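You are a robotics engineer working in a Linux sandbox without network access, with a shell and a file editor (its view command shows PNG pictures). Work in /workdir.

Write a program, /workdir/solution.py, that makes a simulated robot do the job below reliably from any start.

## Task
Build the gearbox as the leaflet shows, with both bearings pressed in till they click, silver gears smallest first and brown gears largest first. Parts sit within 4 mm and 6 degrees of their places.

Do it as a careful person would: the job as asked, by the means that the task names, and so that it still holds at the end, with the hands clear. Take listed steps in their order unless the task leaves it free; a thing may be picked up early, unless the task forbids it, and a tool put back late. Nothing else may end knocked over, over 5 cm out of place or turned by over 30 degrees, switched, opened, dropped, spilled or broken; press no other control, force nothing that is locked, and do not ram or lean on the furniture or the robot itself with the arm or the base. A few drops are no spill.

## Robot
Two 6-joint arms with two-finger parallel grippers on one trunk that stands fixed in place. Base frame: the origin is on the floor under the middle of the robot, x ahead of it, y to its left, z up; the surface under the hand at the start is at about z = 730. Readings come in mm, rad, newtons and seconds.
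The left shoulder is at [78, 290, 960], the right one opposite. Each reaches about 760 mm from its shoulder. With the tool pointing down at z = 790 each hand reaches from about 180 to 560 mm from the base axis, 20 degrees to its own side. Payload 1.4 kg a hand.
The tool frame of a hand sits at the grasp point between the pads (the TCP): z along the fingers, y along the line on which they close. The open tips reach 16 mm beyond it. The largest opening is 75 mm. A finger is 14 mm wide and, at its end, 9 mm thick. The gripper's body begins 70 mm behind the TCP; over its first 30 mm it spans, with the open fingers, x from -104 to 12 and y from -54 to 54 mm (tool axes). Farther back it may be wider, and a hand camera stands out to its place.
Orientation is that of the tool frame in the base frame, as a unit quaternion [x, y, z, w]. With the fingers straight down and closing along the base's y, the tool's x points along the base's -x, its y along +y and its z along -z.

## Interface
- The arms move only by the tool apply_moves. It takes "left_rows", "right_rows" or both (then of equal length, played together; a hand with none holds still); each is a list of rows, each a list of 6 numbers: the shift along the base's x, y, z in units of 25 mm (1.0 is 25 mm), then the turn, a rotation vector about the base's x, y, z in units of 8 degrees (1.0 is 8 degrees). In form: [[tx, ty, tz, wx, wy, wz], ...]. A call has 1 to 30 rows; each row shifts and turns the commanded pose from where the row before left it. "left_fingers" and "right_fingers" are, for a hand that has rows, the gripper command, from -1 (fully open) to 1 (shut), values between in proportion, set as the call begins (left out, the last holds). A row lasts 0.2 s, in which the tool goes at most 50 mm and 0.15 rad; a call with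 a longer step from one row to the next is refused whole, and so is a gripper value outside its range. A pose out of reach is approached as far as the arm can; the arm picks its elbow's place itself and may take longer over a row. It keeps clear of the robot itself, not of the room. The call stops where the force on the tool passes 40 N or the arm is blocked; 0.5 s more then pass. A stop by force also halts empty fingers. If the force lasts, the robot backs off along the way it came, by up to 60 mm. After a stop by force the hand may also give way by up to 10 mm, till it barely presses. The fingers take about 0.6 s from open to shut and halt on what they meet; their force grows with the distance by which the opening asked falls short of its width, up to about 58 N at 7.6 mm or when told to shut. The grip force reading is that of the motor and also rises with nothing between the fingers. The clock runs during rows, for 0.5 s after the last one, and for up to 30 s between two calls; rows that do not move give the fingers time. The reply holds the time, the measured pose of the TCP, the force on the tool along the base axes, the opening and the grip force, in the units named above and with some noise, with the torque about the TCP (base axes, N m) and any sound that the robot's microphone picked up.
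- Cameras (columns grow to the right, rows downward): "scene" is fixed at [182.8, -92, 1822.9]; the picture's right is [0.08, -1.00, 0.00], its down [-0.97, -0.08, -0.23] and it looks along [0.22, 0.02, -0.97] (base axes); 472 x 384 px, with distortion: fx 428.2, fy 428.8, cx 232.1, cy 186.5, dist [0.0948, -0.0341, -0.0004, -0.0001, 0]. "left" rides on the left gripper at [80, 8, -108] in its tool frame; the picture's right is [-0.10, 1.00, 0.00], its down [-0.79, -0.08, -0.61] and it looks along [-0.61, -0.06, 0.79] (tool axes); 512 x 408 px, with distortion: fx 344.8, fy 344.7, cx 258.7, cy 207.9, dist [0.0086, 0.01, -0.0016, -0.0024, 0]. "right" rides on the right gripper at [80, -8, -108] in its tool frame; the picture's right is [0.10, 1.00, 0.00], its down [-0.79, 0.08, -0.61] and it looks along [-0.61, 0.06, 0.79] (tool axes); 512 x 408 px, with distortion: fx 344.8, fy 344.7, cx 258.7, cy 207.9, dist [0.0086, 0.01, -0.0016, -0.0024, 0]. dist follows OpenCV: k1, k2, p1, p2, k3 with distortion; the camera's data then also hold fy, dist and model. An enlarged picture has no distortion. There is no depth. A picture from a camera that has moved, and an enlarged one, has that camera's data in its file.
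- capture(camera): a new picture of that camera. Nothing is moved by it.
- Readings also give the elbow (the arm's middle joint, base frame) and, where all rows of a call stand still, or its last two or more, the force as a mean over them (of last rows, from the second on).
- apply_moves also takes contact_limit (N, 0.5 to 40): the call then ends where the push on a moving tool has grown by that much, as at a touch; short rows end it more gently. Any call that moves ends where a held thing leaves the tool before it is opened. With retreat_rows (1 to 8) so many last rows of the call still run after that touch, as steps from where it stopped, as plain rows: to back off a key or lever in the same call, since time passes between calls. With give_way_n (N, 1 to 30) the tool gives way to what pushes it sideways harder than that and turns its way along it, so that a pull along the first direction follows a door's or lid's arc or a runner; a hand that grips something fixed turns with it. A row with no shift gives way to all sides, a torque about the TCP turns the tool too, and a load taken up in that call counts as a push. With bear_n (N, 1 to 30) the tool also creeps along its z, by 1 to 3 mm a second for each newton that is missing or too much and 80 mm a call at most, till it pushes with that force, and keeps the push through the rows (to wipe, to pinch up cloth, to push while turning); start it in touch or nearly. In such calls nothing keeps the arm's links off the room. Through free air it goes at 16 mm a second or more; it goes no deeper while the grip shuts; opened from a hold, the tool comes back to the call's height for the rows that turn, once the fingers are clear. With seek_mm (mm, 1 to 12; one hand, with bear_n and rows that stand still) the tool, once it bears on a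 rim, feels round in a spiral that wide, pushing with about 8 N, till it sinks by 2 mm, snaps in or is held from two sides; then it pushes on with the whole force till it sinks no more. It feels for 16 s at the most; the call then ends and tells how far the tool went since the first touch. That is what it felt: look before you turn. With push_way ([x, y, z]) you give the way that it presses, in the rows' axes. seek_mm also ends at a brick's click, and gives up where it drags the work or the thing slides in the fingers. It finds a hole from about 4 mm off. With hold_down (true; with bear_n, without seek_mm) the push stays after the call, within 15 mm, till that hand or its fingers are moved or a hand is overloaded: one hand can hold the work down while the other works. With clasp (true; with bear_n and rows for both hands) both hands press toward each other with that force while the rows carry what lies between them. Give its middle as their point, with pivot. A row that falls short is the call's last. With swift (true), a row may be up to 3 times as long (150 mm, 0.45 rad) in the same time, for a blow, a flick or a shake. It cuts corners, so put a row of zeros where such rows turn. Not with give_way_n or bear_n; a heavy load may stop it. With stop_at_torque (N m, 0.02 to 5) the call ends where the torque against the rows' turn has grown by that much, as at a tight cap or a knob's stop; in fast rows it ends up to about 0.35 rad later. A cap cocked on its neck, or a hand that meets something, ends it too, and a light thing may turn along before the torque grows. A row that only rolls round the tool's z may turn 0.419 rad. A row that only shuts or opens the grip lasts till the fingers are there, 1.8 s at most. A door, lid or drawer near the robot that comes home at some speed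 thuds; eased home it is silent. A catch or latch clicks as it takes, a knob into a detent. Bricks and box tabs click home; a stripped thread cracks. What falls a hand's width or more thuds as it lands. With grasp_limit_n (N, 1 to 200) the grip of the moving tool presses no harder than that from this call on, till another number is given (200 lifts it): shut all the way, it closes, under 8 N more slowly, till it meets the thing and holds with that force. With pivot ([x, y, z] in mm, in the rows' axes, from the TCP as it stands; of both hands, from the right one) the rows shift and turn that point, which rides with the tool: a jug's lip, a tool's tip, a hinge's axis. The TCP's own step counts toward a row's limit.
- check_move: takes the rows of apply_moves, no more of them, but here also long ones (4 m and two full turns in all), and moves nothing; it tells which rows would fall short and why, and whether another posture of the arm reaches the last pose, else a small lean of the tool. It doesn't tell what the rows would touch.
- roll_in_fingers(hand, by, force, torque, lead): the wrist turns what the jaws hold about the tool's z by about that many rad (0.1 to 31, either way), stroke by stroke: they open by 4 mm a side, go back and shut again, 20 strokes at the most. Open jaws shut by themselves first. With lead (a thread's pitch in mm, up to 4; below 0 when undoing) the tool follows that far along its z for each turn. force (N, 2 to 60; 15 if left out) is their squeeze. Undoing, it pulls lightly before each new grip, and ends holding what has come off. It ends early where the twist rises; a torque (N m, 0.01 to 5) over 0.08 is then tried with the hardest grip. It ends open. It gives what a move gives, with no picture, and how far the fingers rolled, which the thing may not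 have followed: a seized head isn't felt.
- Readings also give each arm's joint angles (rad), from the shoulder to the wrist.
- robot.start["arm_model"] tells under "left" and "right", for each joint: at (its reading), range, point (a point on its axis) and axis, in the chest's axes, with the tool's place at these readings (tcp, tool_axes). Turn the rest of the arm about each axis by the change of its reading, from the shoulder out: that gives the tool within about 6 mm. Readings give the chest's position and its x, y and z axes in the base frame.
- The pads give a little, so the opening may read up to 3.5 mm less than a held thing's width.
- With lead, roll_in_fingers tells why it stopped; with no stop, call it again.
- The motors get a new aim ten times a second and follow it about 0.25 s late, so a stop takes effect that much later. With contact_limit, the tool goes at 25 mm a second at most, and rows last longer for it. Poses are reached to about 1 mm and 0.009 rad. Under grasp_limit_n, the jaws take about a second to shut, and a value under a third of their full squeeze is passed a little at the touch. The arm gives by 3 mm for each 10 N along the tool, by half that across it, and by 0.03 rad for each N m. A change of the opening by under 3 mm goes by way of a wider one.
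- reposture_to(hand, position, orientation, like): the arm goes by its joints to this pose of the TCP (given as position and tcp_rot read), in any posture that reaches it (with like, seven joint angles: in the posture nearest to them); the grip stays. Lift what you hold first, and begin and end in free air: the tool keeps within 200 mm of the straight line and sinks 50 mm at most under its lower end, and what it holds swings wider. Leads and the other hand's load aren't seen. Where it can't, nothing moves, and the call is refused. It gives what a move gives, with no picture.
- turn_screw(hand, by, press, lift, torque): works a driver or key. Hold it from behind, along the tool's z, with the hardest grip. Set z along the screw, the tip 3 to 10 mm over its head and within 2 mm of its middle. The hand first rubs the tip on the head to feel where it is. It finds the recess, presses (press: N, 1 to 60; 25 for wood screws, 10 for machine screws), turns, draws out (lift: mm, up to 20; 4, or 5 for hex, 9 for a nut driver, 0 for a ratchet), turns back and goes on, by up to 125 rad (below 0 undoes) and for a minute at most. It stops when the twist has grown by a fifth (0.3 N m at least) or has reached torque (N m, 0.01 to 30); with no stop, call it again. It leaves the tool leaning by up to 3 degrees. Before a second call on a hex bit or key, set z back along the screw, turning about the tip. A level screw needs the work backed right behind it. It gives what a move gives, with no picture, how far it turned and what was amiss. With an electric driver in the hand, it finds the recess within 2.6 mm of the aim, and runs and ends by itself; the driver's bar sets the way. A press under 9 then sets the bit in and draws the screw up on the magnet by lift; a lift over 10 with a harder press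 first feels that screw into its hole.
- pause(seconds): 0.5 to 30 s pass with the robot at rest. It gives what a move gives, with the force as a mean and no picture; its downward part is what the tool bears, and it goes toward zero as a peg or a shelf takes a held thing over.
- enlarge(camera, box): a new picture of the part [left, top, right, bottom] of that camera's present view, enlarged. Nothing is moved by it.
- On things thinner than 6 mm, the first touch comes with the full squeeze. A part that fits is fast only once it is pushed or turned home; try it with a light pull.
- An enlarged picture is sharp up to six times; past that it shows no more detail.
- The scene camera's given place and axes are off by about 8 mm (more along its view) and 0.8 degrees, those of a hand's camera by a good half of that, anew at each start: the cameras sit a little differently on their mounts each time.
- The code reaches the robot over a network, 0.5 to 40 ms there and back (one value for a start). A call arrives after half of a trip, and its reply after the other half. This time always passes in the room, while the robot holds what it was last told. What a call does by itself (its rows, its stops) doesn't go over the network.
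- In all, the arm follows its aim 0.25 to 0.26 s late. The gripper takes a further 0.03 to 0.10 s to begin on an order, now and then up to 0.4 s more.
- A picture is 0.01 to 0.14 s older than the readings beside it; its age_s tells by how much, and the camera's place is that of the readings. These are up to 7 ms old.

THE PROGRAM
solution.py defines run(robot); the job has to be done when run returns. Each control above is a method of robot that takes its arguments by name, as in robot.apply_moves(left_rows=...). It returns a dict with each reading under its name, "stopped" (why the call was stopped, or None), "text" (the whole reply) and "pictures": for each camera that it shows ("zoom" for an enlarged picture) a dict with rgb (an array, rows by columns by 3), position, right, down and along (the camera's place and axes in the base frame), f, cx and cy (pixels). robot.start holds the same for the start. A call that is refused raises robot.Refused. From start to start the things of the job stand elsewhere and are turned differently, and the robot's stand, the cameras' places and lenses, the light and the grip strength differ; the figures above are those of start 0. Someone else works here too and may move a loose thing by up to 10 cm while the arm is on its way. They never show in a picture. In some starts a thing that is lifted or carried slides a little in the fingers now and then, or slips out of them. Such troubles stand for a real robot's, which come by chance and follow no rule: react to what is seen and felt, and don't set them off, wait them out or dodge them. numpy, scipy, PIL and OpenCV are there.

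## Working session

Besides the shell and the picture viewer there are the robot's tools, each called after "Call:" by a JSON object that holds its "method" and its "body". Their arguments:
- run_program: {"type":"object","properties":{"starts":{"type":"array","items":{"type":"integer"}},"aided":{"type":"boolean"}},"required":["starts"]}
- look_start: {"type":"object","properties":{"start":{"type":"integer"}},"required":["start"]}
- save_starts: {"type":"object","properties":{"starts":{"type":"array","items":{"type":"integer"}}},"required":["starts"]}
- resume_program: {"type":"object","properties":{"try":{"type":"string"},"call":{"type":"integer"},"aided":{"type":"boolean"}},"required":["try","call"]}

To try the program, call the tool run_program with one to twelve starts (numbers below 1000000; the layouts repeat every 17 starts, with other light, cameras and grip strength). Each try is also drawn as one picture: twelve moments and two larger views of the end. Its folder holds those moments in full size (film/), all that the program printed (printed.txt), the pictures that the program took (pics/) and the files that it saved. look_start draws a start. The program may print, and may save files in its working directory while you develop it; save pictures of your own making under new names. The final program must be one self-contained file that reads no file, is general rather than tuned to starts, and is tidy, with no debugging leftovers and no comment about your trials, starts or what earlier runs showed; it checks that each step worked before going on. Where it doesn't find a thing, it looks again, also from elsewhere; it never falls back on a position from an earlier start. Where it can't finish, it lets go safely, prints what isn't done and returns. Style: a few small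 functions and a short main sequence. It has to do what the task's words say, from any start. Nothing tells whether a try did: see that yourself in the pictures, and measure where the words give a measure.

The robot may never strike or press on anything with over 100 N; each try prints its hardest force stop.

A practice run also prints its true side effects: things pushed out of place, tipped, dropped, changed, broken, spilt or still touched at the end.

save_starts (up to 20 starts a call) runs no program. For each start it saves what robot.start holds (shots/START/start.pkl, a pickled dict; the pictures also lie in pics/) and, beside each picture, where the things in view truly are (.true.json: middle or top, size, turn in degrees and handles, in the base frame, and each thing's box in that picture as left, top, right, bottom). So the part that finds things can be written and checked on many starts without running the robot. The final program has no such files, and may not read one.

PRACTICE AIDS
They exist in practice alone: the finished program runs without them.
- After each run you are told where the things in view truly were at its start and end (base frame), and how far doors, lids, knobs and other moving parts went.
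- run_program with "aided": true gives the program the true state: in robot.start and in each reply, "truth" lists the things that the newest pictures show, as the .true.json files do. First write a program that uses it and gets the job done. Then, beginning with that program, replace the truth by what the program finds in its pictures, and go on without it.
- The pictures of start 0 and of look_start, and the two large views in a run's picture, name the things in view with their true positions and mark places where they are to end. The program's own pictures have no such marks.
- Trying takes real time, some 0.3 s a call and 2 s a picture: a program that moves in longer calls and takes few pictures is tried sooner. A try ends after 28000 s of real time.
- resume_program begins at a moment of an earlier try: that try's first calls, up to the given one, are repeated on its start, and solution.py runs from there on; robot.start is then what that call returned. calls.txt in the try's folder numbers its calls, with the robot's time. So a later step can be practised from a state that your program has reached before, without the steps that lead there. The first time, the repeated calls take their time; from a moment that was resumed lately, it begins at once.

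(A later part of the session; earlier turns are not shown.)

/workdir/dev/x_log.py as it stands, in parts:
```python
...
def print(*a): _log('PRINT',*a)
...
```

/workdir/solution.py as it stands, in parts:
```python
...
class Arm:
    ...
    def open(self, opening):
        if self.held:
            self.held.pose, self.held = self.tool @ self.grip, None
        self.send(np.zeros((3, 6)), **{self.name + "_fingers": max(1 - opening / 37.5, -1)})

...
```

```bash
cd /workdir; sed -n 1421,1767p solution.py
```

```text
    Tells how far off it ends."""
    for done in range(tries + 1):
        goal = aim()
        shifts, angle = carry(goal, points) - carry(arm.tool, points), angle_between(goal, arm.tool)
        off = max(norm(shifts[:, :2], axis=1).max(), abs(shifts[:, 2].mean()) - 2.5, angle / 1.5)
        if off < tolerance * (1 + 0.15 * done) or done == tries:
            return off
        arm.nudge(goal, exact=True)


def load_points(arm):
    """Points on the hand and on what it holds, in the tool frame."""
    return np.vstack([hand_points(arm.opening)] + arm.held_lumps(np.eye(4)))


def rise_clear(arm):
    """Goes straight up as far as the arm easily can, then back to a safe height."""
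    points = load_points(arm)
    lack = SAFE - carry(arm.tool, points)[:, 2].min()
    if lack > 8:
        heights = np.linspace(np.clip(lack - 70, 0, 22), lack, 20)
        arm.move(raised(arm.tool, heights[arm.strain(raised(arm.tool, heights)) < 0.7].max(initial=heights[0])), 0.3)
        arm.travel(aloft(arm, arm.tool, points), 0.6)


def come_over(bench, arm, goal, rise):
    """Travels to the safe height over the goal."""
    if not bench.use(arm).travel(aloft(arm, raised(goal, rise), load_points(arm)), 0.6 if arm.held else 1.0):
        raise Setback(f"the {arm.name} arm did not get where it was sent")


def look_over(bench, arm, part):
    """Brings the map up to date round the part, which may have been moved."""
    face = (turn("z", -heading(part.place - arm.base)) @ part.pose)[:3, 2]
    steep = part.shade > 0 and tilt_of(part.pose) > 35
    angles = [(np.clip(heading(-face), -80, 80), 25)] * int(steep) + [(0, 0)] + [(50, 25), (-50, 25)] * part.strayed
    for swing, pitch in angles:
        bench.face(arm, part.place, 230, swing, pitch)
        if norm(part.place - bench.housing.place) < 190:
            bench.sight_housing(arm, 15)
        if bench.track(arm, part, 18):
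            break
    else:
        raise Lost(part)
    view = bench.look(arm, part, 90)
    view.hide(arm.lumps() + part.lumps())
    bench.scan(arm, view, [other for other in bench.parts if other is not part and not other.fitted], -0.1)
    if part.pose is None:
        raise Lost(part)
    bench.note_clutter(view, part.place, part.size + 70)
    bench.clear_round(part)


def reach_for(bench, arm, part, hold, play):
    """Steers the open fingers down to their hold on the part."""
    like, rise = part.pose, part.rise(part.pose)

    def aim(height, slack=5):
        if arm.sees(part, part.pose) and not bench.track(arm, part, slack):
            if height and arm.sees(part, part.pose, -0.05) and len(part.tried) < 3:
                raise Lost(part)
        return raised(part.turned_like(part.pose, like) @ hold, height)

    arm.nudge(raised(like @ hold, rise + 16), exact=True)
    arm.nudge(aim(rise, 10), exact=True)
    if steer(arm, lambda: aim(rise), TIPS, play / 7) > 5:
        raise Setback(f"the hand did not get over the {part.name}")
    miss = (part.turned_like(part.pose, like) @ hold - arm.tool)[:3, 3]
    for share, grace in ((1, 0), (0.8, 0), (0.8, part.spare), (0.8, part.spare + 1)):
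        arm.nudge(pose(share * miss) @ arm.tool)
        miss = (aim(0) - arm.tool)[:3, 3]
        if abs(miss[2]) < max(part.leeway, grace + 1) and norm(miss[:2]) < 3 + grace / 2:
            return
        if arm.bears and miss[2] < -part.spare - 3:
            break
    if len(part.tried) < 3 or norm(miss) > part.spare + 2 + part.depth:     # in the end a shallow hold must do
        raise Setback(f"the fingers did not get down round the {part.name}")


def draw_in(bench, part):
    """Drags a part that lies too far out a little closer. The open hand lies on its side, one fingertip in the bore."""
    arm = bench.nearest_arm(part.place)
    out = unit((part.place - arm.base) * (1, 1, 0))
    grips = np.array([turn("z", heading(out)) @ turn("y", -pitch) @ turn("z", 90 * side) @ DOWN
                      @ pose((0, -39 * side, -16)) for pitch in range(30, 66, 2) for side in (1, -1)])

    def aim(height):
        return pose(carry(part.pose, (0, 0, part.height + height)) + 2 * out)

    costs = effort(arm, Relief(bench, part), aim(-5) @ grips, 70, 20) + tilt_of(grips @ DOWN) / 3
    grip = grips[costs.argmin()]
    come_over(bench, arm, aim(0) @ grip, 20)
    arm.open(75)
    for height in (36, 12, 12):
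        arm.nudge(aim(height) @ grip, exact=True)
        bench.track(arm, part, 6)
    arm.touch_down((aim(-4) @ grip)[2, 3])
    arm.send([np.r_[-2 * out, 0, 0, 0]] * 20, bear_n=2, push_way=[0, 0, -1])
    part.pose = pose(-20 * out) @ part.pose
    rise_clear(arm)


def pick(bench, part):
    """Takes the part and lifts it."""
    arm = plan_pick(bench, part)[1]
    look_over(bench, arm, part)
    cost, arm, hold, play = plan_pick(bench, part)
    far = min(norm((part.place - arm.base)[:2]) for arm in bench.arms) > 640
    flat_ring = isinstance(part, (Gear, Bearing)) and tilt_of(part.pose) < 15
    if far and flat_ring and (cost > HOPELESS or arm.strain(part.pose @ hold) > 0.7):
        return draw_in(bench, part)
    part.tried = [tool for tool in part.tried if norm(tool[:3, 3] - part.place) < 80] + [part.pose @ hold]
    if cost > HOPELESS or len(part.tried) % 5 == 0:
        for other in bench.neighbours(part)[:len(part.tried) > 1]:
            part.in_the_way, other.in_the_way = False, True
        part.forget()
        raise Setback(f"the {part.name} can't be taken as it seems to lie")
    come_over(bench, arm, part.pose @ hold, part.rise(part.pose))
    arm.open(part.width + play)
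    reach_for(bench, arm, part, hold, play)
    arm.shut(part)
    part.tried.pop()
    rise_clear(arm)


def held_end_on(arm):
    """Whether the hand holds a shaft that points away from the camera."""
    return isinstance(arm.held, Shaft) and -65 < arm.held.measure(inv(arm.grip))[0] < 0


def check_hold(arm):
    """Finds how the part sits in the fingers, where the camera can tell. Tells whether all is well."""
    part = arm.held
    if held_end_on(arm) or not arm.sees(part, arm.tool @ arm.grip):
        return True
    view = arm.look(np.vstack(arm.held_lumps(arm.tool)), 200)
    view.hide([])
    for slack in (4, 15, 25):
        expected = arm.tool @ arm.grip
        score, seen = view.follow(part, expected, slack)
        if view.believes(part, score + 0.13, seen):
            arm.grip = inv(arm.tool) @ part.steadied(seen, expected)
            return True
    return False


def gauged(bench, arm, goal):
    """Hands the goal back once the housing has shown where the tool truly is."""
    if not any(bench.sight_housing(arm, slack) for slack in (4, 12, 20)):
        raise Setback("lost sight of the housing")
    return goal


def lower(bench, arm, part, seated, width):
    """Lowers the part from over its seat, if need be feeling round so widely. Tells whether it is caught there."""
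    def miss():
        goal = gauged(bench, arm, seated)
        return (carry(arm.tool @ arm.grip, part.guides) - carry(goal @ arm.grip, part.guides)).mean(0)

    height = part.lowered if isinstance(part, Gear) else -6
    arm.nudge(raised(arm.tool, seated[2, 3] + height - arm.tool[2, 3]), limit=13)
    offset = miss()
    if width and (isinstance(part, Bearing) or offset[2] > part.caught):
        arm.bear_down(15, seek_mm=width)
        offset = miss()
    return offset[2] < part.caught and norm(offset[:2]) < (2.2 if isinstance(part, Bearing) else 5)


def place(bench, arm, part, like):
    """Takes the held part to its seat, and lets go once it is caught there."""
    def over_seat(height):
        return raised(part.turned_like(bench.seat(part), like) @ inv(arm.grip), height)

    come_over(bench, arm, over_seat(0), part.entry)
    arm.nudge(over_seat(part.entry + (4 if bench.sight_housing(arm, 10) else 14)), exact=True)
    for width in (0,) if held_end_on(arm) else (6, 9, 9):
        check_hold(arm)
        if steer(arm, lambda: gauged(bench, arm, over_seat(part.entry)), carry(arm.grip, part.guides), 0.9, 6) > 4:
            continue
        if lower(bench, arm, part, over_seat(0), width):
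            arm.open(part.width + 8)
            part.placed = True
            return rise_clear(arm)
        arm.move(raised(arm.tool, (over_seat(part.entry + 8) - arm.tool)[2, 3]), 0.2)
    for below in bench.stack(part.seat[1, 3])[-1:]:
        below.fitted, below.placed = False, True
    raise Setback(f"the {part.name} did not go in")


def set_down(bench, arm):
    """Puts the held part on a free spot of the table."""
    part = arm.held
    plans = [plan_spot(bench, arm, part, laid) for laid in part.lays(part.measure(inv(arm.grip))[0])]
    cost, goal = min(plans, key=lambda plan: plan[0])
    if cost > HOPELESS:
        raise Setback(f"there is no room to set the {part.name} down")
    cv2.fillConvexPoly(bench.clutter, footprint(np.vstack(arm.held_lumps(goal))), 1)
    come_over(bench, arm, goal, 30)
    arm.nudge(raised(goal, 28))
    arm.nudge(raised(goal, 14), exact=True)
    arm.touch_down(goal[2, 3])
    if (arm.tool - goal)[2, 3] > 16:
        raise Setback(f"the {part.name} did not get down to the table")
    arm.open(part.width + 14)
    if part.odd_tilt(part.pose) > 22:
        part.forget()
    rise_clear(arm)


def deliver(bench, arm, part):
    """Takes the held part to its seat or, if its turn has not come or the hold is no good, to the table."""
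    if not arm.spoilt:
        arm.spoilt, part.in_the_way = True, False
        if not check_hold(arm):
            raise Setback(f"can't tell how the {part.name} sits in the fingers")
        if not all(other.fitted for other in bench.parts[:bench.parts.index(part)]):
            return set_down(bench, arm)
        cost, seats = seat_effort(bench, arm, Relief(bench, part), part, inv(arm.grip)[None])
        if cost[0] < part.detour + 8:
            return place(bench, arm, part, seats[0])
    part.detour = min(2 * part.detour, 60)
    set_down(bench, arm)


def press(bench, arm, part, force):
    """Pushes on a bearing with both fingertips, one of them on its high side, or on the top of its shaft."""
    opening = 1.3 * part.radius if isinstance(part, Bearing) else 0
    tools = bench.seat(part) @ part.holds(part.height + part.depth).reshape(-1, 4, 4)
    cost = effort(arm, Relief(bench, part), raised(tools, 1), opening, 10) + (tilt_of(tools @ DOWN) / 10) ** 2
    cost += angle_between(tools, arm.tool) / 30 + 60 * abs(tools[:, :2, 0] @ part.pose[:2, 2])
    goal = raised(tools[cost.argmin()], 14)
    come_over(bench, arm, goal, 0)
    arm.open(opening)
    arm.nudge(goal, exact=True)
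    steer(arm, lambda: gauged(bench, arm, goal), TIPS, 1.5)
    clicks = arm.clicks
    arm.nudge(raised(arm.tool, -24), limit=12)
    if arm.clicks <= clicks:
        arm.bear_down(force)
    rise_clear(arm)


def inspect(bench, part):
    """Looks how the part lies in the housing, if need be from several sides. Tells how far off it is."""
    arm, offs = bench.busy, []
    for swing in (None, 0, 40, -40):
        if swing is not None:
            bench.face(arm, part.place, 230, swing)
        if bench.sight_housing(arm, 10) and (bench.track(arm, part, 8) or bench.track(arm, part, 20)):
            offs.append(bench.off_seat(part))
            if offs[-1] < 1 or offs[-1] > 1.6 or len(offs) == 2:
                return offs[-1]
    raise Lost(part)


def make_fast(bench, part):
    """Sees that the part sits, and presses the bearings till each has clicked, this part's first."""
    off = inspect(bench, part)
    if off < 4 and bench.loose():
        y = part.seat[1, 3] or bench.parts[0].seat[1, 3]
        for force in (20, 30):
            for pressed in bench.stack(y)[:2][-1:] + bench.stack(-y)[:2][-1:]:
                if bench.loose():
                    press(bench, bench.busy, pressed, force)
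        off = inspect(bench, part)
    part.fitted = off < 1 and not (isinstance(part, Bearing) and bench.loose() and part.steps < 12)
    part.placed = False


def recover(bench, part, setback):
    """Takes note of a part that has gone or may have popped out, and brings the hand to a safe height."""
    for bearing in bench.parts[:2]:
        if bench.loose() and bench.stack(bearing.seat[1, 3]) == [bearing]:
            bearing.fitted, bearing.placed = False, True
    for _ in range(3):
        print(f"Trying again: {setback}.")
        if isinstance(setback, Lost):
            part.forget()
        try:
            bench.busy.rest(1.0)
            return rise_clear(bench.busy)
        except Setback as further:
            setback = further
    raise GiveUp(f"the {bench.busy.name} arm is stuck")


def shut_in(bench, part):
    """Whether the part could be taken now, but hardly once the gearbox has grown."""
    if part.pose is None or norm(part.place - bench.housing.place) > 220:
        return False
    later = plan_pick(bench, part, later=True)[0]
    return later > 25 and later > plan_pick(bench, part)[0] + 3


def work_on(bench, part):
    """Does what the part needs next."""
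    part.steps += 1
    if part.steps > 48:
        raise GiveUp(f"the {part.name} could not be brought to its place")
    try:
        if bench.busy.held:
            deliver(bench, bench.busy, part)
        elif part.pose is None:
            bench.find_again(part)
        elif part.placed:
            make_fast(bench, part)
        else:
            pick(bench, part)
    except Setback as setback:
        recover(bench, part, setback)


def withdraw(bench):
    """Sets down what a hand still holds, and takes both hands out of the way."""
    for arm in bench.arms:
        for _ in range(3):
            try:
                rise_clear(arm)
                if arm.held:
                    set_down(bench, arm)
                arm.park()
                break
            except (Setback, GiveUp, arm.robot.Refused) as setback:
                print(f"The {arm.name} hand is not yet out of the way, as {setback}.")


def build(bench):
    """Finds the housing and the parts, notes which must be moved early, and fits one after the other."""
    for arm in bench.arms:
        bench.find_housing(arm)
    bench.survey(bench.parts, least=12)
    for part in bench.parts[3:]:
        part.in_the_way = shut_in(bench, part)
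    while part := bench.next_part():
        work_on(bench, part)


def run(robot):
    bench = Bench(robot)
    try:
        build(bench)
        print("The gearbox is built" + (", but a bearing would not click." if bench.loose() else "."))
    except (GiveUp, Setback, robot.Refused) as reason:
        missing = ", ".join(part.name for part in bench.parts if not part.fitted)
        print(f"Stopped, as {reason}. Not built in: {missing}.")
    finally:
        withdraw(bench)
```

```bash
cd /workdir && python3 - <<'E'
import re
p='src/f_plan.py'; s=open(p).read(); print(repr(s[-30:])); open(p,'w').write(s.rstrip('\n')+'\n\n\n')
p='src/g_skills.py'; s=open(p).read(); print(repr(s[:40]))
E
cd dev && python3 mk.py && cd .. && diff solution.py dev/final_048.py; python3 - <<'E'
s=open('/workdir/solution.py').read()
print('triple blanks',s.count('\n\n\n\n'),'longest',max(map(len,s.split('\n'))),'trailing ws',sum(l!=l.rstrip() for l in s.split('\n')))
E
cp solution.py dev/final_049.py; md5sum solution.py
```

```text
'ls[best[cost.argmin()]], -3)\n\n'
'\n\n# ------------------------------------'
1768 lines
1417d1416
< 
triple blanks 1 longest 120 trailing ws 0
d526b66087ca5e091fd1b9fb33e76117  solution.py
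```

```bash
cd /workdir && python3 - <<'E'
p='src/f_plan.py'; s=open(p).read(); open(p,'w').write(s.rstrip('\n')+'\n')
E
cd dev && python3 mk.py && cd .. && diff solution.py dev/final_048.py; python3 - <<'E'
s=open('/workdir/solution.py').read()
print('triple blanks',s.count('\n\n\n\n'))
E
cp solution.py dev/final_049.py; rm -rf src_049; cp -r src src_049; md5sum solution.py
```

```text
1766 lines
1415a1416
> 
triple blanks 0
8904f4a30b71284e8a4bfe3154cfd2cf  solution.py
```

Call:
{"method": "run_program", "body": {"starts": [200,201,202,203,204,205,206,207,208,209,210]}}

```text
start 200: the program ran to its end; ended at 1228 s after 709 calls; force stops 0; side effects: none; picture: runs/049_start200/film.png
truly, at the start (base frame, mm): silver gear shaft middle [433.0, 76.0, 769.0], turned 151.0 degrees; small silver gear middle [315.0, 0.0, 736.0], turned -7.0 degrees; medium silver gear middle [718.0, -234.0, 736.0], turned -99.0 degrees; large silver gear middle [604.0, 148.0, 740.0], turned -20.0 degrees; brown gear shaft middle [675.0, 77.0, 769.0], turned -100.0 degrees; large brown gear middle [596.0, -10.0, 740.0], turned -52.0 degrees; medium brown gear middle [647.0, 267.0, 736.0], turned -106.0 degrees; small brown gear middle [520.0, -136.0, 736.0], turned 86.0 degrees; shaft bridge middle [389.0, -289.0, 736.0], turned 125.0 degrees; small red-sealed bearing middle [291.0, 87.0, 734.0], turned -126.0 degrees; large red-sealed bearing middle [350.0, 209.0, 744.0], turned -104.0 degrees; yellow bump stop middle [390.0, 430.0, 741.0], turned -90.0 degrees; black spring cap middle [490.0, 410.0, 739.0], turned -90.0 degrees; spring collar middle [390.0, 660.0, 739.0], turned -90.0 degrees; red shock spring middle [560.0, 650.0, 787.0], turned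 -90.0 degrees; shaft block middle [417.0, 182.0, 742.0], turned -100.0 degrees
truly, at the end (base frame, mm): silver gear shaft middle [425.0, -34.0, 782.0], turned 147.0 degrees; small silver gear middle [425.0, -33.0, 773.0], turned 23.0 degrees; medium silver gear middle [425.0, -34.0, 786.0], turned -55.0 degrees; large silver gear middle [425.0, -34.0, 799.0], turned -101.0 degrees; brown gear shaft middle [425.0, -77.0, 782.0], turned -145.0 degrees; large brown gear middle [425.0, -77.0, 773.0], turned -111.0 degrees; medium brown gear middle [425.0, -77.0, 786.0], turned 159.0 degrees; small brown gear middle [425.0, -77.0, 799.0], turned 38.0 degrees; shaft bridge middle [425.0, -55.0, 813.0], turned -90.0 degrees; large red-sealed bearing middle [425.0, -77.0, 758.0], turned -111.0 degrees; yellow bump stop middle [390.0, 430.0, 741.0], turned -90.0 degrees; cork clutch disc middle [418.0, -485.0, 744.0], turned -90.0 degrees; cork clutch disc middle [418.0, -629.0, 744.0], turned -76.0 degrees; spring collar middle [390.0, 660.0, 739.0], turned -90.0 degrees; black spring cap middle [490.0, 410.0, 739.0], turned -90.0 degrees; ribbed drain board middle [490.0, -557.0, 736.0], turned -90.0 degrees
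Trying again: the brown shaft is not where it should be.
The gearbox is built.

start 201: the program ran to its end; ended at 1314 s after 705 calls; force stops 0; side effects: none; picture: runs/049_start201/film.png
truly, at the start (base frame, mm): silver gear shaft middle [430.0, -49.0, 747.0], turned -111.0 degrees; small silver gear middle [451.0, 245.0, 736.0], turned -95.0 degrees; medium silver gear middle [490.0, -226.0, 740.0], turned 37.0 degrees; large silver gear middle [257.0, -256.0, 736.0], turned -40.0 degrees; brown gear shaft middle [577.0, -16.0, 769.0], turned -147.0 degrees; large brown gear middle [499.0, 132.0, 740.0], turned -71.0 degrees; medium brown gear middle [226.0, 48.0, 736.0], turned -160.0 degrees; small brown gear middle [490.0, -65.0, 740.0], turned 154.0 degrees; shaft bridge middle [285.0, -189.0, 736.0], turned 177.0 degrees; small red-sealed bearing middle [413.0, -108.0, 738.0], turned -180.0 degrees; large red-sealed bearing middle [442.0, 307.0, 736.0], turned -88.0 degrees; shaft block middle [325.0, 153.0, 742.0], turned -90.0 degrees; long gear tray middle [509.0, -81.0, 735.0], turned -88.0 degrees; cork clutch disc middle [318.0, -485.0, 744.0], turned -90.0 degrees; black spring cap middle [390.0, 410.0, 739.0], turned -90.0 degrees
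truly, at the end (base frame, mm): silver gear shaft middle [325.0, -34.0, 782.0], turned -23.0 degrees; small silver gear middle [325.0, -33.0, 773.0], turned -136.0 degrees; medium silver gear middle [325.0, -34.0, 786.0], turned 95.0 degrees; large silver gear middle [325.0, -34.0, 799.0], turned 82.0 degrees; brown gear shaft middle [325.0, -77.0, 782.0], turned -102.0 degrees; large brown gear middle [325.0, -77.0, 773.0], turned 166.0 degrees; medium brown gear middle [326.0, -77.0, 786.0], turned 12.0 degrees; small brown gear middle [326.0, -77.0, 799.0], turned -162.0 degrees; shaft bridge middle [325.0, -55.0, 813.0], turned -90.0 degrees; small red-sealed bearing middle [325.0, -33.0, 760.0], turned -92.0 degrees; large red-sealed bearing middle [325.0, -77.0, 758.0], turned 50.0 degrees; cork clutch disc middle [318.0, -485.0, 744.0], turned -90.0 degrees; black spring cap middle [390.0, 410.0, 739.0], turned -90.0 degrees; cork clutch disc middle [318.0, -629.0, 744.0], turned -76.0 degrees; ribbed drain board middle [390.0, -557.0, 736.0], turned -90.0 degrees; cork clutch disc middle [462.0, -485.0, 744.0], turned -62.0 degrees
Trying again: the fingers did not get down round the medium brown gear.
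Trying again: the fingers did not get down round the medium brown gear.
The gearbox is built.

start 202: the program ran to its end; ended at 1214 s after 666 calls; force stops 0; side effects: none; picture: runs/049_start202/film.png
truly, at the start (base frame, mm): silver gear shaft middle [447.0, -87.0, 777.0], turned -144.0 degrees; medium silver gear middle [331.0, -247.0, 736.0], turned 100.0 degrees; large silver gear middle [276.0, -94.0, 736.0], turned 145.0 degrees; brown gear shaft middle [414.0, 315.0, 769.0], turned 123.0 degrees; large brown gear middle [551.0, 51.0, 740.0], turned -50.0 degrees; medium brown gear middle [534.0, -108.0, 740.0], turned -175.0 degrees; small brown gear middle [280.0, 52.0, 736.0], turned 102.0 degrees; shaft bridge middle [370.0, -175.0, 736.0], turned -175.0 degrees; small red-sealed bearing middle [311.0, 307.0, 734.0], turned -134.0 degrees; large red-sealed bearing middle [615.0, 134.0, 743.0], turned -47.0 degrees; yellow bump stop middle [340.0, 480.0, 741.0], turned -90.0 degrees; black spring cap middle [440.0, 460.0, 739.0], turned -90.0 degrees; long gear tray middle [552.0, 6.0, 735.0], turned -88.0 degrees; shaft block middle [375.0, 203.0, 742.0], turned -90.0 degrees; spring collar middle [340.0, 710.0, 739.0], turned -90.0 degrees; cork clutch disc middle [368.0, -435.0, 744.0], turned -90.0 degrees
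truly, at the end (base frame, mm): silver gear shaft middle [375.0, 16.0, 782.0], turned 160.0 degrees; small silver gear middle [375.0, 17.0, 773.0], turned 134.0 degrees; medium silver gear middle [375.0, 17.0, 786.0], turned 164.0 degrees; large silver gear middle [375.0, 16.0, 799.0], turned -153.0 degrees; brown gear shaft middle [375.0, -26.0, 782.0], turned 37.0 degrees; large brown gear middle [375.0, -27.0, 773.0], turned -130.0 degrees; medium brown gear middle [375.0, -27.0, 786.0], turned -114.0 degrees; small brown gear middle [375.0, -26.0, 799.0], turned 8.0 degrees; shaft bridge middle [375.0, -5.0, 813.0], turned -90.0 degrees; small red-sealed bearing middle [375.0, 17.0, 760.0], turned 3.0 degrees; cork clutch disc middle [368.0, -435.0, 744.0], turned -90.0 degrees; yellow bump stop middle [340.0, 480.0, 741.0], turned -90.0 degrees; cork clutch disc middle [368.0, -579.0, 744.0], turned -76.0 degrees; ribbed drain board middle [440.0, -507.0, 736.0], turned -90.0 degrees; black spring cap middle [440.0, 460.0, 739.0], turned -90.0 degrees; cork clutch disc middle [512.0, -435.0, 744.0], turned -62.0 degrees
Trying again: the small silver gear is not where it should be.
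The gearbox is built.

start 203: the program ran to its end; ended at 2339 s after 1021 calls; force stops 0; side effects: none; picture: runs/049_start203/film.png
truly, at the start (base frame, mm): silver gear shaft middle [398.0, -43.0, 777.0], turned 74.0 degrees; small silver gear middle [289.0, 252.0, 736.0], turned 20.0 degrees; medium silver gear middle [606.0, -402.0, 736.0], turned 71.0 degrees; large silver gear middle [475.0, -140.0, 740.0], turned -79.0 degrees; brown gear shaft middle [229.0, 81.0, 769.0], turned 146.0 degrees; large brown gear middle [493.0, -244.0, 740.0], turned 178.0 degrees; medium brown gear middle [411.0, 238.0, 736.0], turned -134.0 degrees; small brown gear middle [350.0, -353.0, 736.0], turned -124.0 degrees; shaft bridge middle [238.0, -276.0, 736.0], turned 101.0 degrees; small red-sealed bearing middle [478.0, -52.0, 738.0], turned -173.0 degrees; large red-sealed bearing middle [235.0, -28.0, 741.0], turned -145.0 degrees; shaft block middle [325.0, 103.0, 742.0], turned -90.0 degrees; long gear tray middle [495.0, -105.0, 735.0], turned -90.0 degrees; cork clutch disc middle [318.0, -535.0, 744.0], turned -90.0 degrees; yellow bump stop middle [290.0, 380.0, 741.0], turned -90.0 degrees; cork clutch disc middle [462.0, -535.0, 744.0], turned -62.0 degrees
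truly, at the end (base frame, mm): silver gear shaft middle [325.0, -83.0, 782.0], turned 3.0 degrees; small silver gear middle [325.0, -84.0, 773.0], turned 48.0 degrees; medium silver gear middle [324.0, -83.0, 786.0], turned 100.0 degrees; large silver gear middle [325.0, -84.0, 799.0], turned -35.0 degrees; brown gear shaft middle [325.0, -127.0, 782.0], turned 137.0 degrees; large brown gear middle [324.0, -127.0, 773.0], turned -122.0 degrees; medium brown gear middle [324.0, -127.0, 786.0], turned -179.0 degrees; small brown gear middle [325.0, -127.0, 799.0], turned -33.0 degrees; shaft bridge middle [325.0, -106.0, 813.0], turned -90.0 degrees; small red-sealed bearing middle [325.0, -83.0, 760.0], turned -179.0 degrees; large red-sealed bearing middle [325.0, -127.0, 758.0], turned -87.0 degrees; yellow bump stop middle [290.0, 380.0, 741.0], turned -90.0 degrees; cork clutch disc middle [318.0, -535.0, 744.0], turned -90.0 degrees; black spring cap middle [390.0, 360.0, 739.0], turned -90.0 degrees; ribbed drain board middle [390.0, -607.0, 736.0], turned -90.0 degrees; cork clutch disc middle [318.0, -679.0, 744.0], turned -76.0 degrees
Trying again: the medium silver gear is not where it should be.
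Trying again: the medium silver gear is not where it should be.
Trying again: the medium silver gear is not where it should be.
The gearbox is built.

start 204: the program ran to its end; ended at 1100 s after 618 calls; force stops 0; side effects: none; picture: runs/049_start204/film.png
truly, at the start (base frame, mm): silver gear shaft middle [324.0, 161.0, 777.0], turned -79.0 degrees; small silver gear middle [270.0, -85.0, 736.0], turned -106.0 degrees; medium silver gear middle [509.0, -319.0, 736.0], turned 180.0 degrees; large silver gear middle [555.0, -241.0, 740.0], turned -61.0 degrees; brown gear shaft middle [272.0, 164.0, 769.0], turned -168.0 degrees; large brown gear middle [554.0, 60.0, 740.0], turned -5.0 degrees; medium brown gear middle [606.0, 319.0, 736.0], turned -103.0 degrees; small brown gear middle [337.0, -251.0, 736.0], turned -164.0 degrees; shaft bridge middle [420.0, -231.0, 736.0], turned -89.0 degrees; small red-sealed bearing middle [633.0, 133.0, 734.0], turned -151.0 degrees; large red-sealed bearing middle [538.0, 134.0, 740.0], turned 179.0 degrees; shaft block middle [376.0, 202.0, 742.0], turned -91.0 degrees; long gear tray middle [545.0, -5.0, 735.0], turned -90.0 degrees; cork clutch disc middle [368.0, -435.0, 744.0], turned -90.0 degrees
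truly, at the end (base frame, mm): silver gear shaft middle [375.0, 17.0, 782.0], turned 176.0 degrees; small silver gear middle [375.0, 17.0, 773.0], turned -118.0 degrees; medium silver gear middle [376.0, 17.0, 786.0], turned 170.0 degrees; large silver gear middle [375.0, 17.0, 799.0], turned 111.0 degrees; brown gear shaft middle [375.0, -27.0, 782.0], turned -174.0 degrees; large brown gear middle [375.0, -27.0, 773.0], turned -99.0 degrees; medium brown gear middle [375.0, -26.0, 786.0], turned 134.0 degrees; small brown gear middle [375.0, -26.0, 799.0], turned 136.0 degrees; shaft bridge middle [375.0, -5.0, 813.0], turned -90.0 degrees; small red-sealed bearing middle [375.0, 17.0, 760.0], turned 76.0 degrees; large red-sealed bearing middle [375.0, -27.0, 758.0], turned 114.0 degrees; yellow bump stop middle [340.0, 480.0, 741.0], turned -90.0 degrees; cork clutch disc middle [368.0, -435.0, 744.0], turned -90.0 degrees; black spring cap middle [440.0, 460.0, 739.0], turned -90.0 degrees; cork clutch disc middle [368.0, -579.0, 744.0], turned -76.0 degrees; ribbed drain board middle [440.0, -507.0, 736.0], turned -90.0 degrees
Trying again: the large bearing is not where it should be.
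The gearbox is built.

start 205: the program ran to its end; ended at 968 s after 552 calls; force stops 0; side effects: none; picture: runs/049_start205/film.png
truly, at the start (base frame, mm): silver gear shaft middle [579.0, 238.0, 769.0], turned 160.0 degrees; small silver gear middle [599.0, -205.0, 740.0], turned 18.0 degrees; medium silver gear middle [402.0, -403.0, 736.0], turned 132.0 degrees; large silver gear middle [263.0, -129.0, 736.0], turned 61.0 degrees; brown gear shaft middle [298.0, 59.0, 777.0], turned -49.0 degrees; large brown gear middle [446.0, -287.0, 736.0], turned 39.0 degrees; medium brown gear middle [568.0, -115.0, 740.0], turned -7.0 degrees; small brown gear middle [599.0, -332.0, 740.0], turned 170.0 degrees; shaft bridge middle [301.0, -339.0, 736.0], turned 121.0 degrees; small red-sealed bearing middle [470.0, 112.0, 734.0], turned 84.0 degrees; large red-sealed bearing middle [260.0, -23.0, 736.0], turned 167.0 degrees; shaft block middle [375.0, 103.0, 742.0], turned -90.0 degrees; cork clutch disc middle [368.0, -535.0, 744.0], turned -90.0 degrees; long gear tray middle [560.0, -119.0, 735.0], turned -89.0 degrees; yellow bump stop middle [340.0, 380.0, 741.0], turned -90.0 degrees; black spring cap middle [440.0, 360.0, 739.0], turned -90.0 degrees
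truly, at the end (base frame, mm): silver gear shaft middle [375.0, -84.0, 782.0], turned 42.0 degrees; medium silver gear middle [375.0, -84.0, 786.0], turned 150.0 degrees; large silver gear middle [375.0, -84.0, 799.0], turned 104.0 degrees; brown gear shaft middle [375.0, -126.0, 782.0], turned -73.0 degrees; large brown gear middle [375.0, -126.0, 773.0], turned -28.0 degrees; medium brown gear middle [375.0, -126.0, 786.0], turned -62.0 degrees; small brown gear middle [376.0, -126.0, 799.0], turned -115.0 degrees; shaft bridge middle [375.0, -105.0, 813.0], turned -90.0 degrees; small red-sealed bearing middle [375.0, -83.0, 760.0], turned -26.0 degrees; large red-sealed bearing middle [375.0, -126.0, 758.0], turned -91.0 degrees; yellow bump stop middle [340.0, 380.0, 741.0], turned -90.0 degrees; cork clutch disc middle [368.0, -535.0, 744.0], turned -90.0 degrees; black spring cap middle [440.0, 360.0, 739.0], turned -90.0 degrees; cork clutch disc middle [368.0, -679.0, 744.0], turned -76.0 degrees; ribbed drain board middle [440.0, -607.0, 736.0], turned -90.0 degrees; red shock spring middle [510.0, 600.0, 787.0], turned -90.0 degrees
The gearbox is built.

start 206: the program ran to its end; ended at 1272 s after 677 calls; force stops 0; side effects: none; picture: runs/049_start206/film.png
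truly, at the start (base frame, mm): silver gear shaft middle [422.0, 342.0, 769.0], turned 70.0 degrees; small silver gear middle [527.0, 212.0, 740.0], turned 144.0 degrees; medium silver gear middle [381.0, -83.0, 736.0], turned 148.0 degrees; brown gear shaft middle [319.0, 325.0, 777.0], turned -7.0 degrees; large brown gear middle [500.0, 86.0, 740.0], turned 68.0 degrees; medium brown gear middle [484.0, 307.0, 740.0], turned -9.0 degrees; small brown gear middle [574.0, -20.0, 736.0], turned 52.0 degrees; shaft bridge middle [248.0, -149.0, 736.0], turned -90.0 degrees; small red-sealed bearing middle [490.0, 427.0, 734.0], turned -154.0 degrees; large red-sealed bearing middle [411.0, 141.0, 741.0], turned -100.0 degrees; cork clutch disc middle [318.0, -335.0, 744.0], turned -90.0 degrees; cork clutch disc middle [318.0, -479.0, 744.0], turned -76.0 degrees; ribbed drain board middle [390.0, -407.0, 736.0], turned -90.0 degrees; shaft block middle [304.0, 337.0, 742.0], turned -98.0 degrees; cork clutch disc middle [462.0, -335.0, 744.0], turned -62.0 degrees; cork clutch disc middle [462.0, -479.0, 744.0], turned -48.0 degrees
truly, at the end (base frame, mm): silver gear shaft middle [325.0, 116.0, 782.0], turned -52.0 degrees; medium silver gear middle [325.0, 116.0, 786.0], turned 125.0 degrees; large silver gear middle [325.0, 116.0, 799.0], turned -110.0 degrees; brown gear shaft middle [325.0, 74.0, 782.0], turned -114.0 degrees; large brown gear middle [325.0, 74.0, 773.0], turned -35.0 degrees; medium brown gear middle [325.0, 74.0, 786.0], turned -144.0 degrees; small brown gear middle [325.0, 74.0, 799.0], turned 136.0 degrees; shaft bridge middle [325.0, 95.0, 813.0], turned -90.0 degrees; small red-sealed bearing middle [325.0, 117.0, 760.0], turned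 92.0 degrees; large red-sealed bearing middle [325.0, 73.0, 758.0], turned 175.0 degrees; cork clutch disc middle [318.0, -479.0, 744.0], turned -76.0 degrees; cork clutch disc middle [318.0, -335.0, 744.0], turned -90.0 degrees; yellow bump stop middle [290.0, 580.0, 741.0], turned -90.0 degrees; shaft block middle [304.0, 337.0, 742.0], turned -98.0 degrees; ribbed drain board middle [390.0, -407.0, 736.0], turned -90.0 degrees; black spring cap middle [390.0, 560.0, 739.0], turned -90.0 degrees
Trying again: the large silver gear is not where it should be.
Trying again: the large silver gear is not where it should be.
The gearbox is built.

start 207: the program ran to its end; ended at 1003 s after 568 calls; force stops 0; side effects: none; picture: runs/049_start207/film.png
truly, at the start (base frame, mm): silver gear shaft middle [300.0, 343.0, 769.0], turned -42.0 degrees; small silver gear middle [590.0, 248.0, 736.0], turned -136.0 degrees; medium silver gear middle [458.0, -138.0, 736.0], turned -174.0 degrees; large silver gear middle [580.0, -150.0, 740.0], turned 71.0 degrees; brown gear shaft middle [402.0, 313.0, 769.0], turned 111.0 degrees; large brown gear middle [568.0, 8.0, 740.0], turned -53.0 degrees; medium brown gear middle [503.0, 304.0, 736.0], turned -11.0 degrees; small brown gear middle [442.0, -219.0, 736.0], turned 170.0 degrees; shaft bridge middle [316.0, -253.0, 736.0], turned -128.0 degrees; small red-sealed bearing middle [255.0, -70.0, 734.0], turned -9.0 degrees; large red-sealed bearing middle [291.0, 56.0, 741.0], turned -79.0 degrees; shaft block middle [375.0, 203.0, 742.0], turned -90.0 degrees; yellow bump stop middle [340.0, 480.0, 741.0], turned -90.0 degrees; black spring cap middle [440.0, 460.0, 739.0], turned -90.0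 degrees; long gear tray middle [568.0, -37.0, 735.0], turned -91.0 degrees
truly, at the end (base frame, mm): silver gear shaft middle [375.0, 17.0, 782.0], turned 132.0 degrees; small silver gear middle [375.0, 17.0, 773.0], turned 34.0 degrees; medium silver gear middle [376.0, 17.0, 786.0], turned -16.0 degrees; large silver gear middle [376.0, 17.0, 799.0], turned 126.0 degrees; brown gear shaft middle [375.0, -27.0, 782.0], turned 15.0 degrees; large brown gear middle [375.0, -27.0, 773.0], turned -130.0 degrees; medium brown gear middle [375.0, -26.0, 786.0], turned -130.0 degrees; small brown gear middle [375.0, -27.0, 799.0], turned -119.0 degrees; shaft bridge middle [375.0, -5.0, 813.0], turned -90.0 degrees; large red-sealed bearing middle [375.0, -26.0, 758.0], turned 32.0 degrees; yellow bump stop middle [340.0, 480.0, 741.0], turned -90.0 degrees; cork clutch disc middle [368.0, -435.0, 744.0], turned -90.0 degrees; black spring cap middle [440.0, 460.0, 739.0], turned -90.0 degrees; cork clutch disc middle [368.0, -579.0, 744.0], turned -76.0 degrees; ribbed drain board middle [440.0, -507.0, 736.0], turned -90.0 degrees; cork clutch disc middle [512.0, -435.0, 744.0], turned -62.0 degrees
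Trying again: the bridge is not where it should be.
The gearbox is built.

start 208: the program ran to its end; ended at 1078 s after 604 calls; force stops 0; side effects: none; picture: runs/049_start208/film.png
truly, at the start (base frame, mm): silver gear shaft middle [579.0, 237.0, 769.0], turned -79.0 degrees; small silver gear middle [580.0, 32.0, 736.0], turned 117.0 degrees; medium silver gear middle [475.0, -135.0, 740.0], turned -71.0 degrees; large silver gear middle [414.0, 11.0, 740.0], turned 16.0 degrees; brown gear shaft middle [338.0, 275.0, 777.0], turned -16.0 degrees; large brown gear middle [495.0, 90.0, 740.0], turned -52.0 degrees; medium brown gear middle [220.0, 88.0, 736.0], turned 77.0 degrees; small brown gear middle [490.0, -46.0, 740.0], turned -26.0 degrees; shaft bridge middle [327.0, -198.0, 736.0], turned -73.0 degrees; small red-sealed bearing middle [440.0, 254.0, 744.0], turned 87.0 degrees; large red-sealed bearing middle [503.0, 365.0, 736.0], turned 50.0 degrees; cork clutch disc middle [318.0, -385.0, 744.0], turned -90.0 degrees; shaft block middle [329.0, 238.0, 742.0], turned -90.0 degrees; cork clutch disc middle [318.0, -529.0, 744.0], turned -76.0 degrees; ribbed drain board middle [390.0, -457.0, 736.0], turned -90.0 degrees; cork clutch disc middle [462.0, -385.0, 744.0], turned -62.0 degrees
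truly, at the end (base frame, mm): silver gear shaft middle [325.0, 67.0, 782.0], turned -177.0 degrees; medium silver gear middle [325.0, 66.0, 786.0], turned 71.0 degrees; large silver gear middle [325.0, 67.0, 799.0], turned -91.0 degrees; brown gear shaft middle [325.0, 24.0, 782.0], turned -108.0 degrees; large brown gear middle [325.0, 24.0, 773.0], turned -142.0 degrees; medium brown gear middle [325.0, 24.0, 786.0], turned -76.0 degrees; small brown gear middle [325.0, 24.0, 799.0], turned 54.0 degrees; shaft bridge middle [325.0, 45.0, 813.0], turned 90.0 degrees; small red-sealed bearing middle [325.0, 67.0, 760.0], turned 55.0 degrees; large red-sealed bearing middle [325.0, 24.0, 758.0], turned 92.0 degrees; cork clutch disc middle [318.0, -385.0, 744.0], turned -90.0 degrees; cork clutch disc middle [318.0, -529.0, 744.0], turned -76.0 degrees; ribbed drain board middle [390.0, -457.0, 736.0], turned -90.0 degrees; black spring cap middle [390.0, 510.0, 739.0], turned -90.0 degrees; cork clutch disc middle [462.0, -385.0, 744.0], turned -62.0 degrees; shaft block middle [329.0, 238.0, 742.0], turned -90.0 degrees
Trying again: the small silver gear is not where it should be.
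The gearbox is built.

start 209: the program ran to its end; ended at 1381 s after 731 calls; force stops 0; side effects: none; picture: runs/049_start209/film.png
truly, at the start (base frame, mm): silver gear shaft middle [450.0, 56.0, 746.0], turned 74.0 degrees; small silver gear middle [250.0, 279.0, 736.0], turned 58.0 degrees; medium silver gear middle [301.0, -304.0, 736.0], turned 152.0 degrees; large silver gear middle [510.0, -290.0, 740.0], turned 103.0 degrees; brown gear shaft middle [311.0, -167.0, 777.0], turned -44.0 degrees; large brown gear middle [495.0, 92.0, 740.0], turned 114.0 degrees; medium brown gear middle [465.0, 172.0, 740.0], turned 60.0 degrees; small brown gear middle [487.0, -47.0, 740.0], turned 12.0 degrees; shaft bridge middle [231.0, -162.0, 736.0], turned 93.0 degrees; small red-sealed bearing middle [225.0, 203.0, 734.0], turned 145.0 degrees; large red-sealed bearing middle [226.0, 32.0, 736.0], turned -75.0 degrees; yellow bump stop middle [290.0, 430.0, 741.0], turned -90.0 degrees; black spring cap middle [390.0, 410.0, 739.0], turned -90.0 degrees; long gear tray middle [498.0, -71.0, 735.0], turned -89.0 degrees; red shock spring middle [460.0, 650.0, 787.0], turned -90.0 degrees; spring collar middle [290.0, 660.0, 739.0], turned -90.0 degrees
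truly, at the end (base frame, mm): silver gear shaft middle [325.0, -33.0, 782.0], turned -97.0 degrees; small silver gear middle [326.0, -34.0, 773.0], turned 138.0 degrees; medium silver gear middle [325.0, -33.0, 786.0], turned -155.0 degrees; large silver gear middle [325.0, -34.0, 799.0], turned 64.0 degrees; brown gear shaft middle [325.0, -77.0, 782.0], turned -36.0 degrees; large brown gear middle [325.0, -77.0, 773.0], turned 28.0 degrees; medium brown gear middle [325.0, -77.0, 786.0], turned -12.0 degrees; small brown gear middle [325.0, -77.0, 799.0], turned 31.0 degrees; shaft bridge middle [325.0, -55.0, 813.0], turned 90.0 degrees; small red-sealed bearing middle [325.0, -33.0, 760.0], turned 95.0 degrees; yellow bump stop middle [290.0, 430.0, 741.0], turned -90.0 degrees; cork clutch disc middle [318.0, -485.0, 744.0], turned -90.0 degrees; black spring cap middle [390.0, 410.0, 739.0], turned -90.0 degrees; spring collar middle [290.0, 660.0, 739.0], turned -90.0 degrees; cork clutch disc middle [318.0, -629.0, 744.0], turned -76.0 degrees; ribbed drain board middle [390.0, -557.0, 736.0], turned -90.0 degrees
Trying again: the small bearing is not where it should be.
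Trying again: the fingers did not get down round the silver shaft.
Trying again: the fingers did not shut on the medium brown gear alone.
The gearbox is built.

start 210: the program ran to its end; ended at 1110 s after 617 calls; force stops 0; side effects: none; picture: runs/049_start210/film.png
truly, at the start (base frame, mm): silver gear shaft middle [609.0, 207.0, 773.0], turned -156.0 degrees; small silver gear middle [573.0, -141.0, 740.0], turned 139.0 degrees; medium silver gear middle [467.0, -42.0, 739.0], turned -34.0 degrees; large silver gear middle [548.0, 68.0, 740.0], turned 91.0 degrees; brown gear shaft middle [288.0, -148.0, 769.0], turned 175.0 degrees; large brown gear middle [371.0, -196.0, 736.0], turned -114.0 degrees; medium brown gear middle [398.0, 342.0, 736.0], turned -178.0 degrees; small brown gear middle [528.0, -298.0, 736.0], turned -99.0 degrees; shaft bridge middle [445.0, -245.0, 736.0], turned -97.0 degrees; small red-sealed bearing middle [478.0, 333.0, 734.0], turned -119.0 degrees; large red-sealed bearing middle [454.0, 24.0, 743.0], turned 70.0 degrees; shaft block middle [375.0, 203.0, 742.0], turned -90.0 degrees; long gear tray middle [571.0, 20.0, 735.0], turned -88.0 degrees; cork clutch disc middle [368.0, -435.0, 744.0], turned -90.0 degrees; yellow bump stop middle [340.0, 480.0, 741.0], turned -90.0 degrees; black spring cap middle [440.0, 460.0, 739.0], turned -90.0 degrees
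truly, at the end (base frame, mm): silver gear shaft middle [375.0, 17.0, 782.0], turned 115.0 degrees; small silver gear middle [375.0, 17.0, 773.0], turned 72.0 degrees; medium silver gear middle [375.0, 16.0, 786.0], turned 20.0 degrees; large silver gear middle [375.0, 17.0, 799.0], turned 20.0 degrees; brown gear shaft middle [375.0, -27.0, 782.0], turned 137.0 degrees; large brown gear middle [375.0, -27.0, 773.0], turned -58.0 degrees; medium brown gear middle [375.0, -27.0, 786.0], turned 62.0 degrees; small brown gear middle [375.0, -27.0, 799.0], turned -80.0 degrees; shaft bridge middle [375.0, -5.0, 813.0], turned 90.0 degrees; small red-sealed bearing middle [375.0, 17.0, 760.0], turned 165.0 degrees; large red-sealed bearing middle [375.0, -27.0, 758.0], turned -52.0 degrees; cork clutch disc middle [368.0, -435.0, 744.0], turned -90.0 degrees; cork clutch disc middle [368.0, -579.0, 744.0], turned -76.0 degrees; black spring cap middle [440.0, 460.0, 739.0], turned -90.0 degrees; ribbed drain board middle [440.0, -507.0, 736.0], turned -90.0 degrees; spring collar middle [340.0, 710.0, 739.0], turned -90.0 degrees
Trying again: the small bearing did not go in.
The gearbox is built.
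```

```bash
cd /workdir/runs; ls 049_start203; head -c 1500 049_start203/calls.txt; echo; echo ----; for d in 048_start* 049_start*; do cmp -s $d/solution.py ../solution.py && s=same || s=diff; echo "$d $s $(wc -l < $d/calls.txt)"; done; cat 048_start*/calls.txt 049_start*/calls.txt | grep -o -i -E "(stopped|heard)[^|;]{0,70}" | sed -E 's/[0-9.]+/N/g' | sort | uniq -c | sort -rn | head -20
```

```text
calls.txt
film
film.png
pics
printed.txt
solution.py
1 3.8 s apply_moves
2 7.0 s apply_moves
3 9.5 s pause
4 9.6 s enlarge
5 9.9 s enlarge
6 11.9 s enlarge
7 14.0 s apply_moves
8 15.0 s pause
9 15.1 s enlarge
10 18.8 s apply_moves
11 19.8 s pause
12 19.8 s enlarge
13 22.1 s apply_moves
14 23.1 s pause
15 23.1 s enlarge
16 29.0 s apply_moves
17 30.1 s pause
18 30.1 s enlarge
19 32.1 s apply_moves
20 33.2 s pause
21 33.2 s enlarge
22 40.4 s apply_moves
23 44.9 s apply_moves
24 45.9 s pause
25 46.0 s enlarge
26 47.2 s enlarge
27 47.8 s enlarge
28 49.6 s apply_moves
29 50.6 s pause
30 50.7 s enlarge
31 54.1 s apply_moves
32 55.1 s pause
33 55.2 s enlarge
34 57.3 s apply_moves
35 58.4 s pause
36 58.4 s enlarge
37 64.4 s apply_moves
38 65.4 s pause
39 65.5 s enlarge
40 68.0 s apply_moves
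41 69.1 s pause
42 69.1 s enlarge
43 72.4 s apply_moves
44 73.4 s pause
45 73.5 s enlarge
46 77.7 s enlarge
47 78.0 s enlarge
48 84.3 s apply_moves
49 89.6 s apply_moves
50 90.6 s pause
51 90.7 s enlarge
52 94.3 s enlarge
53 96.6 s apply_moves
54 97.6 s pause
55 97.7 s enlarge
56 101.0 s enlarge
57 102.9 s apply_moves
58 104.0 s pause
59 104.0 s enlarge
60 110.2 s apply_moves
61 114.4 s apply_moves
62 115.5 s pause
63 115.5 s enlarge
64 118.0 s enlarge
65 119.8 s apply_moves
66 120.8 s pause
67 120.9 s enlarge
68 122.9 s enlarge
69 126.6 s apply_moves
70 127.7 s pause
71 127.7 s enlarge
72 129.9 s enlarge
73 133.0 s apply_moves
74 134.0 s pause
75 134.1 s enlarge
76 136.3 s enlarge
77 138.5 s apply_moves
78 139.6 s pause
79 139.6 s enlarge
80 142.2 s
----
048_start194 diff 599
048_start195 diff 652
048_start196 diff 565
048_start197 diff 605
048_start198 diff 780
048_start199 diff 599
049_start200 same 709
049_start201 same 705
049_start202 same 666
049_start203 same 1021
049_start204 same 618
049_start205 same 552
049_start206 same 677
049_start207 same 568
049_start208 same 604
049_start209 same 731
049_start210 same 617
```

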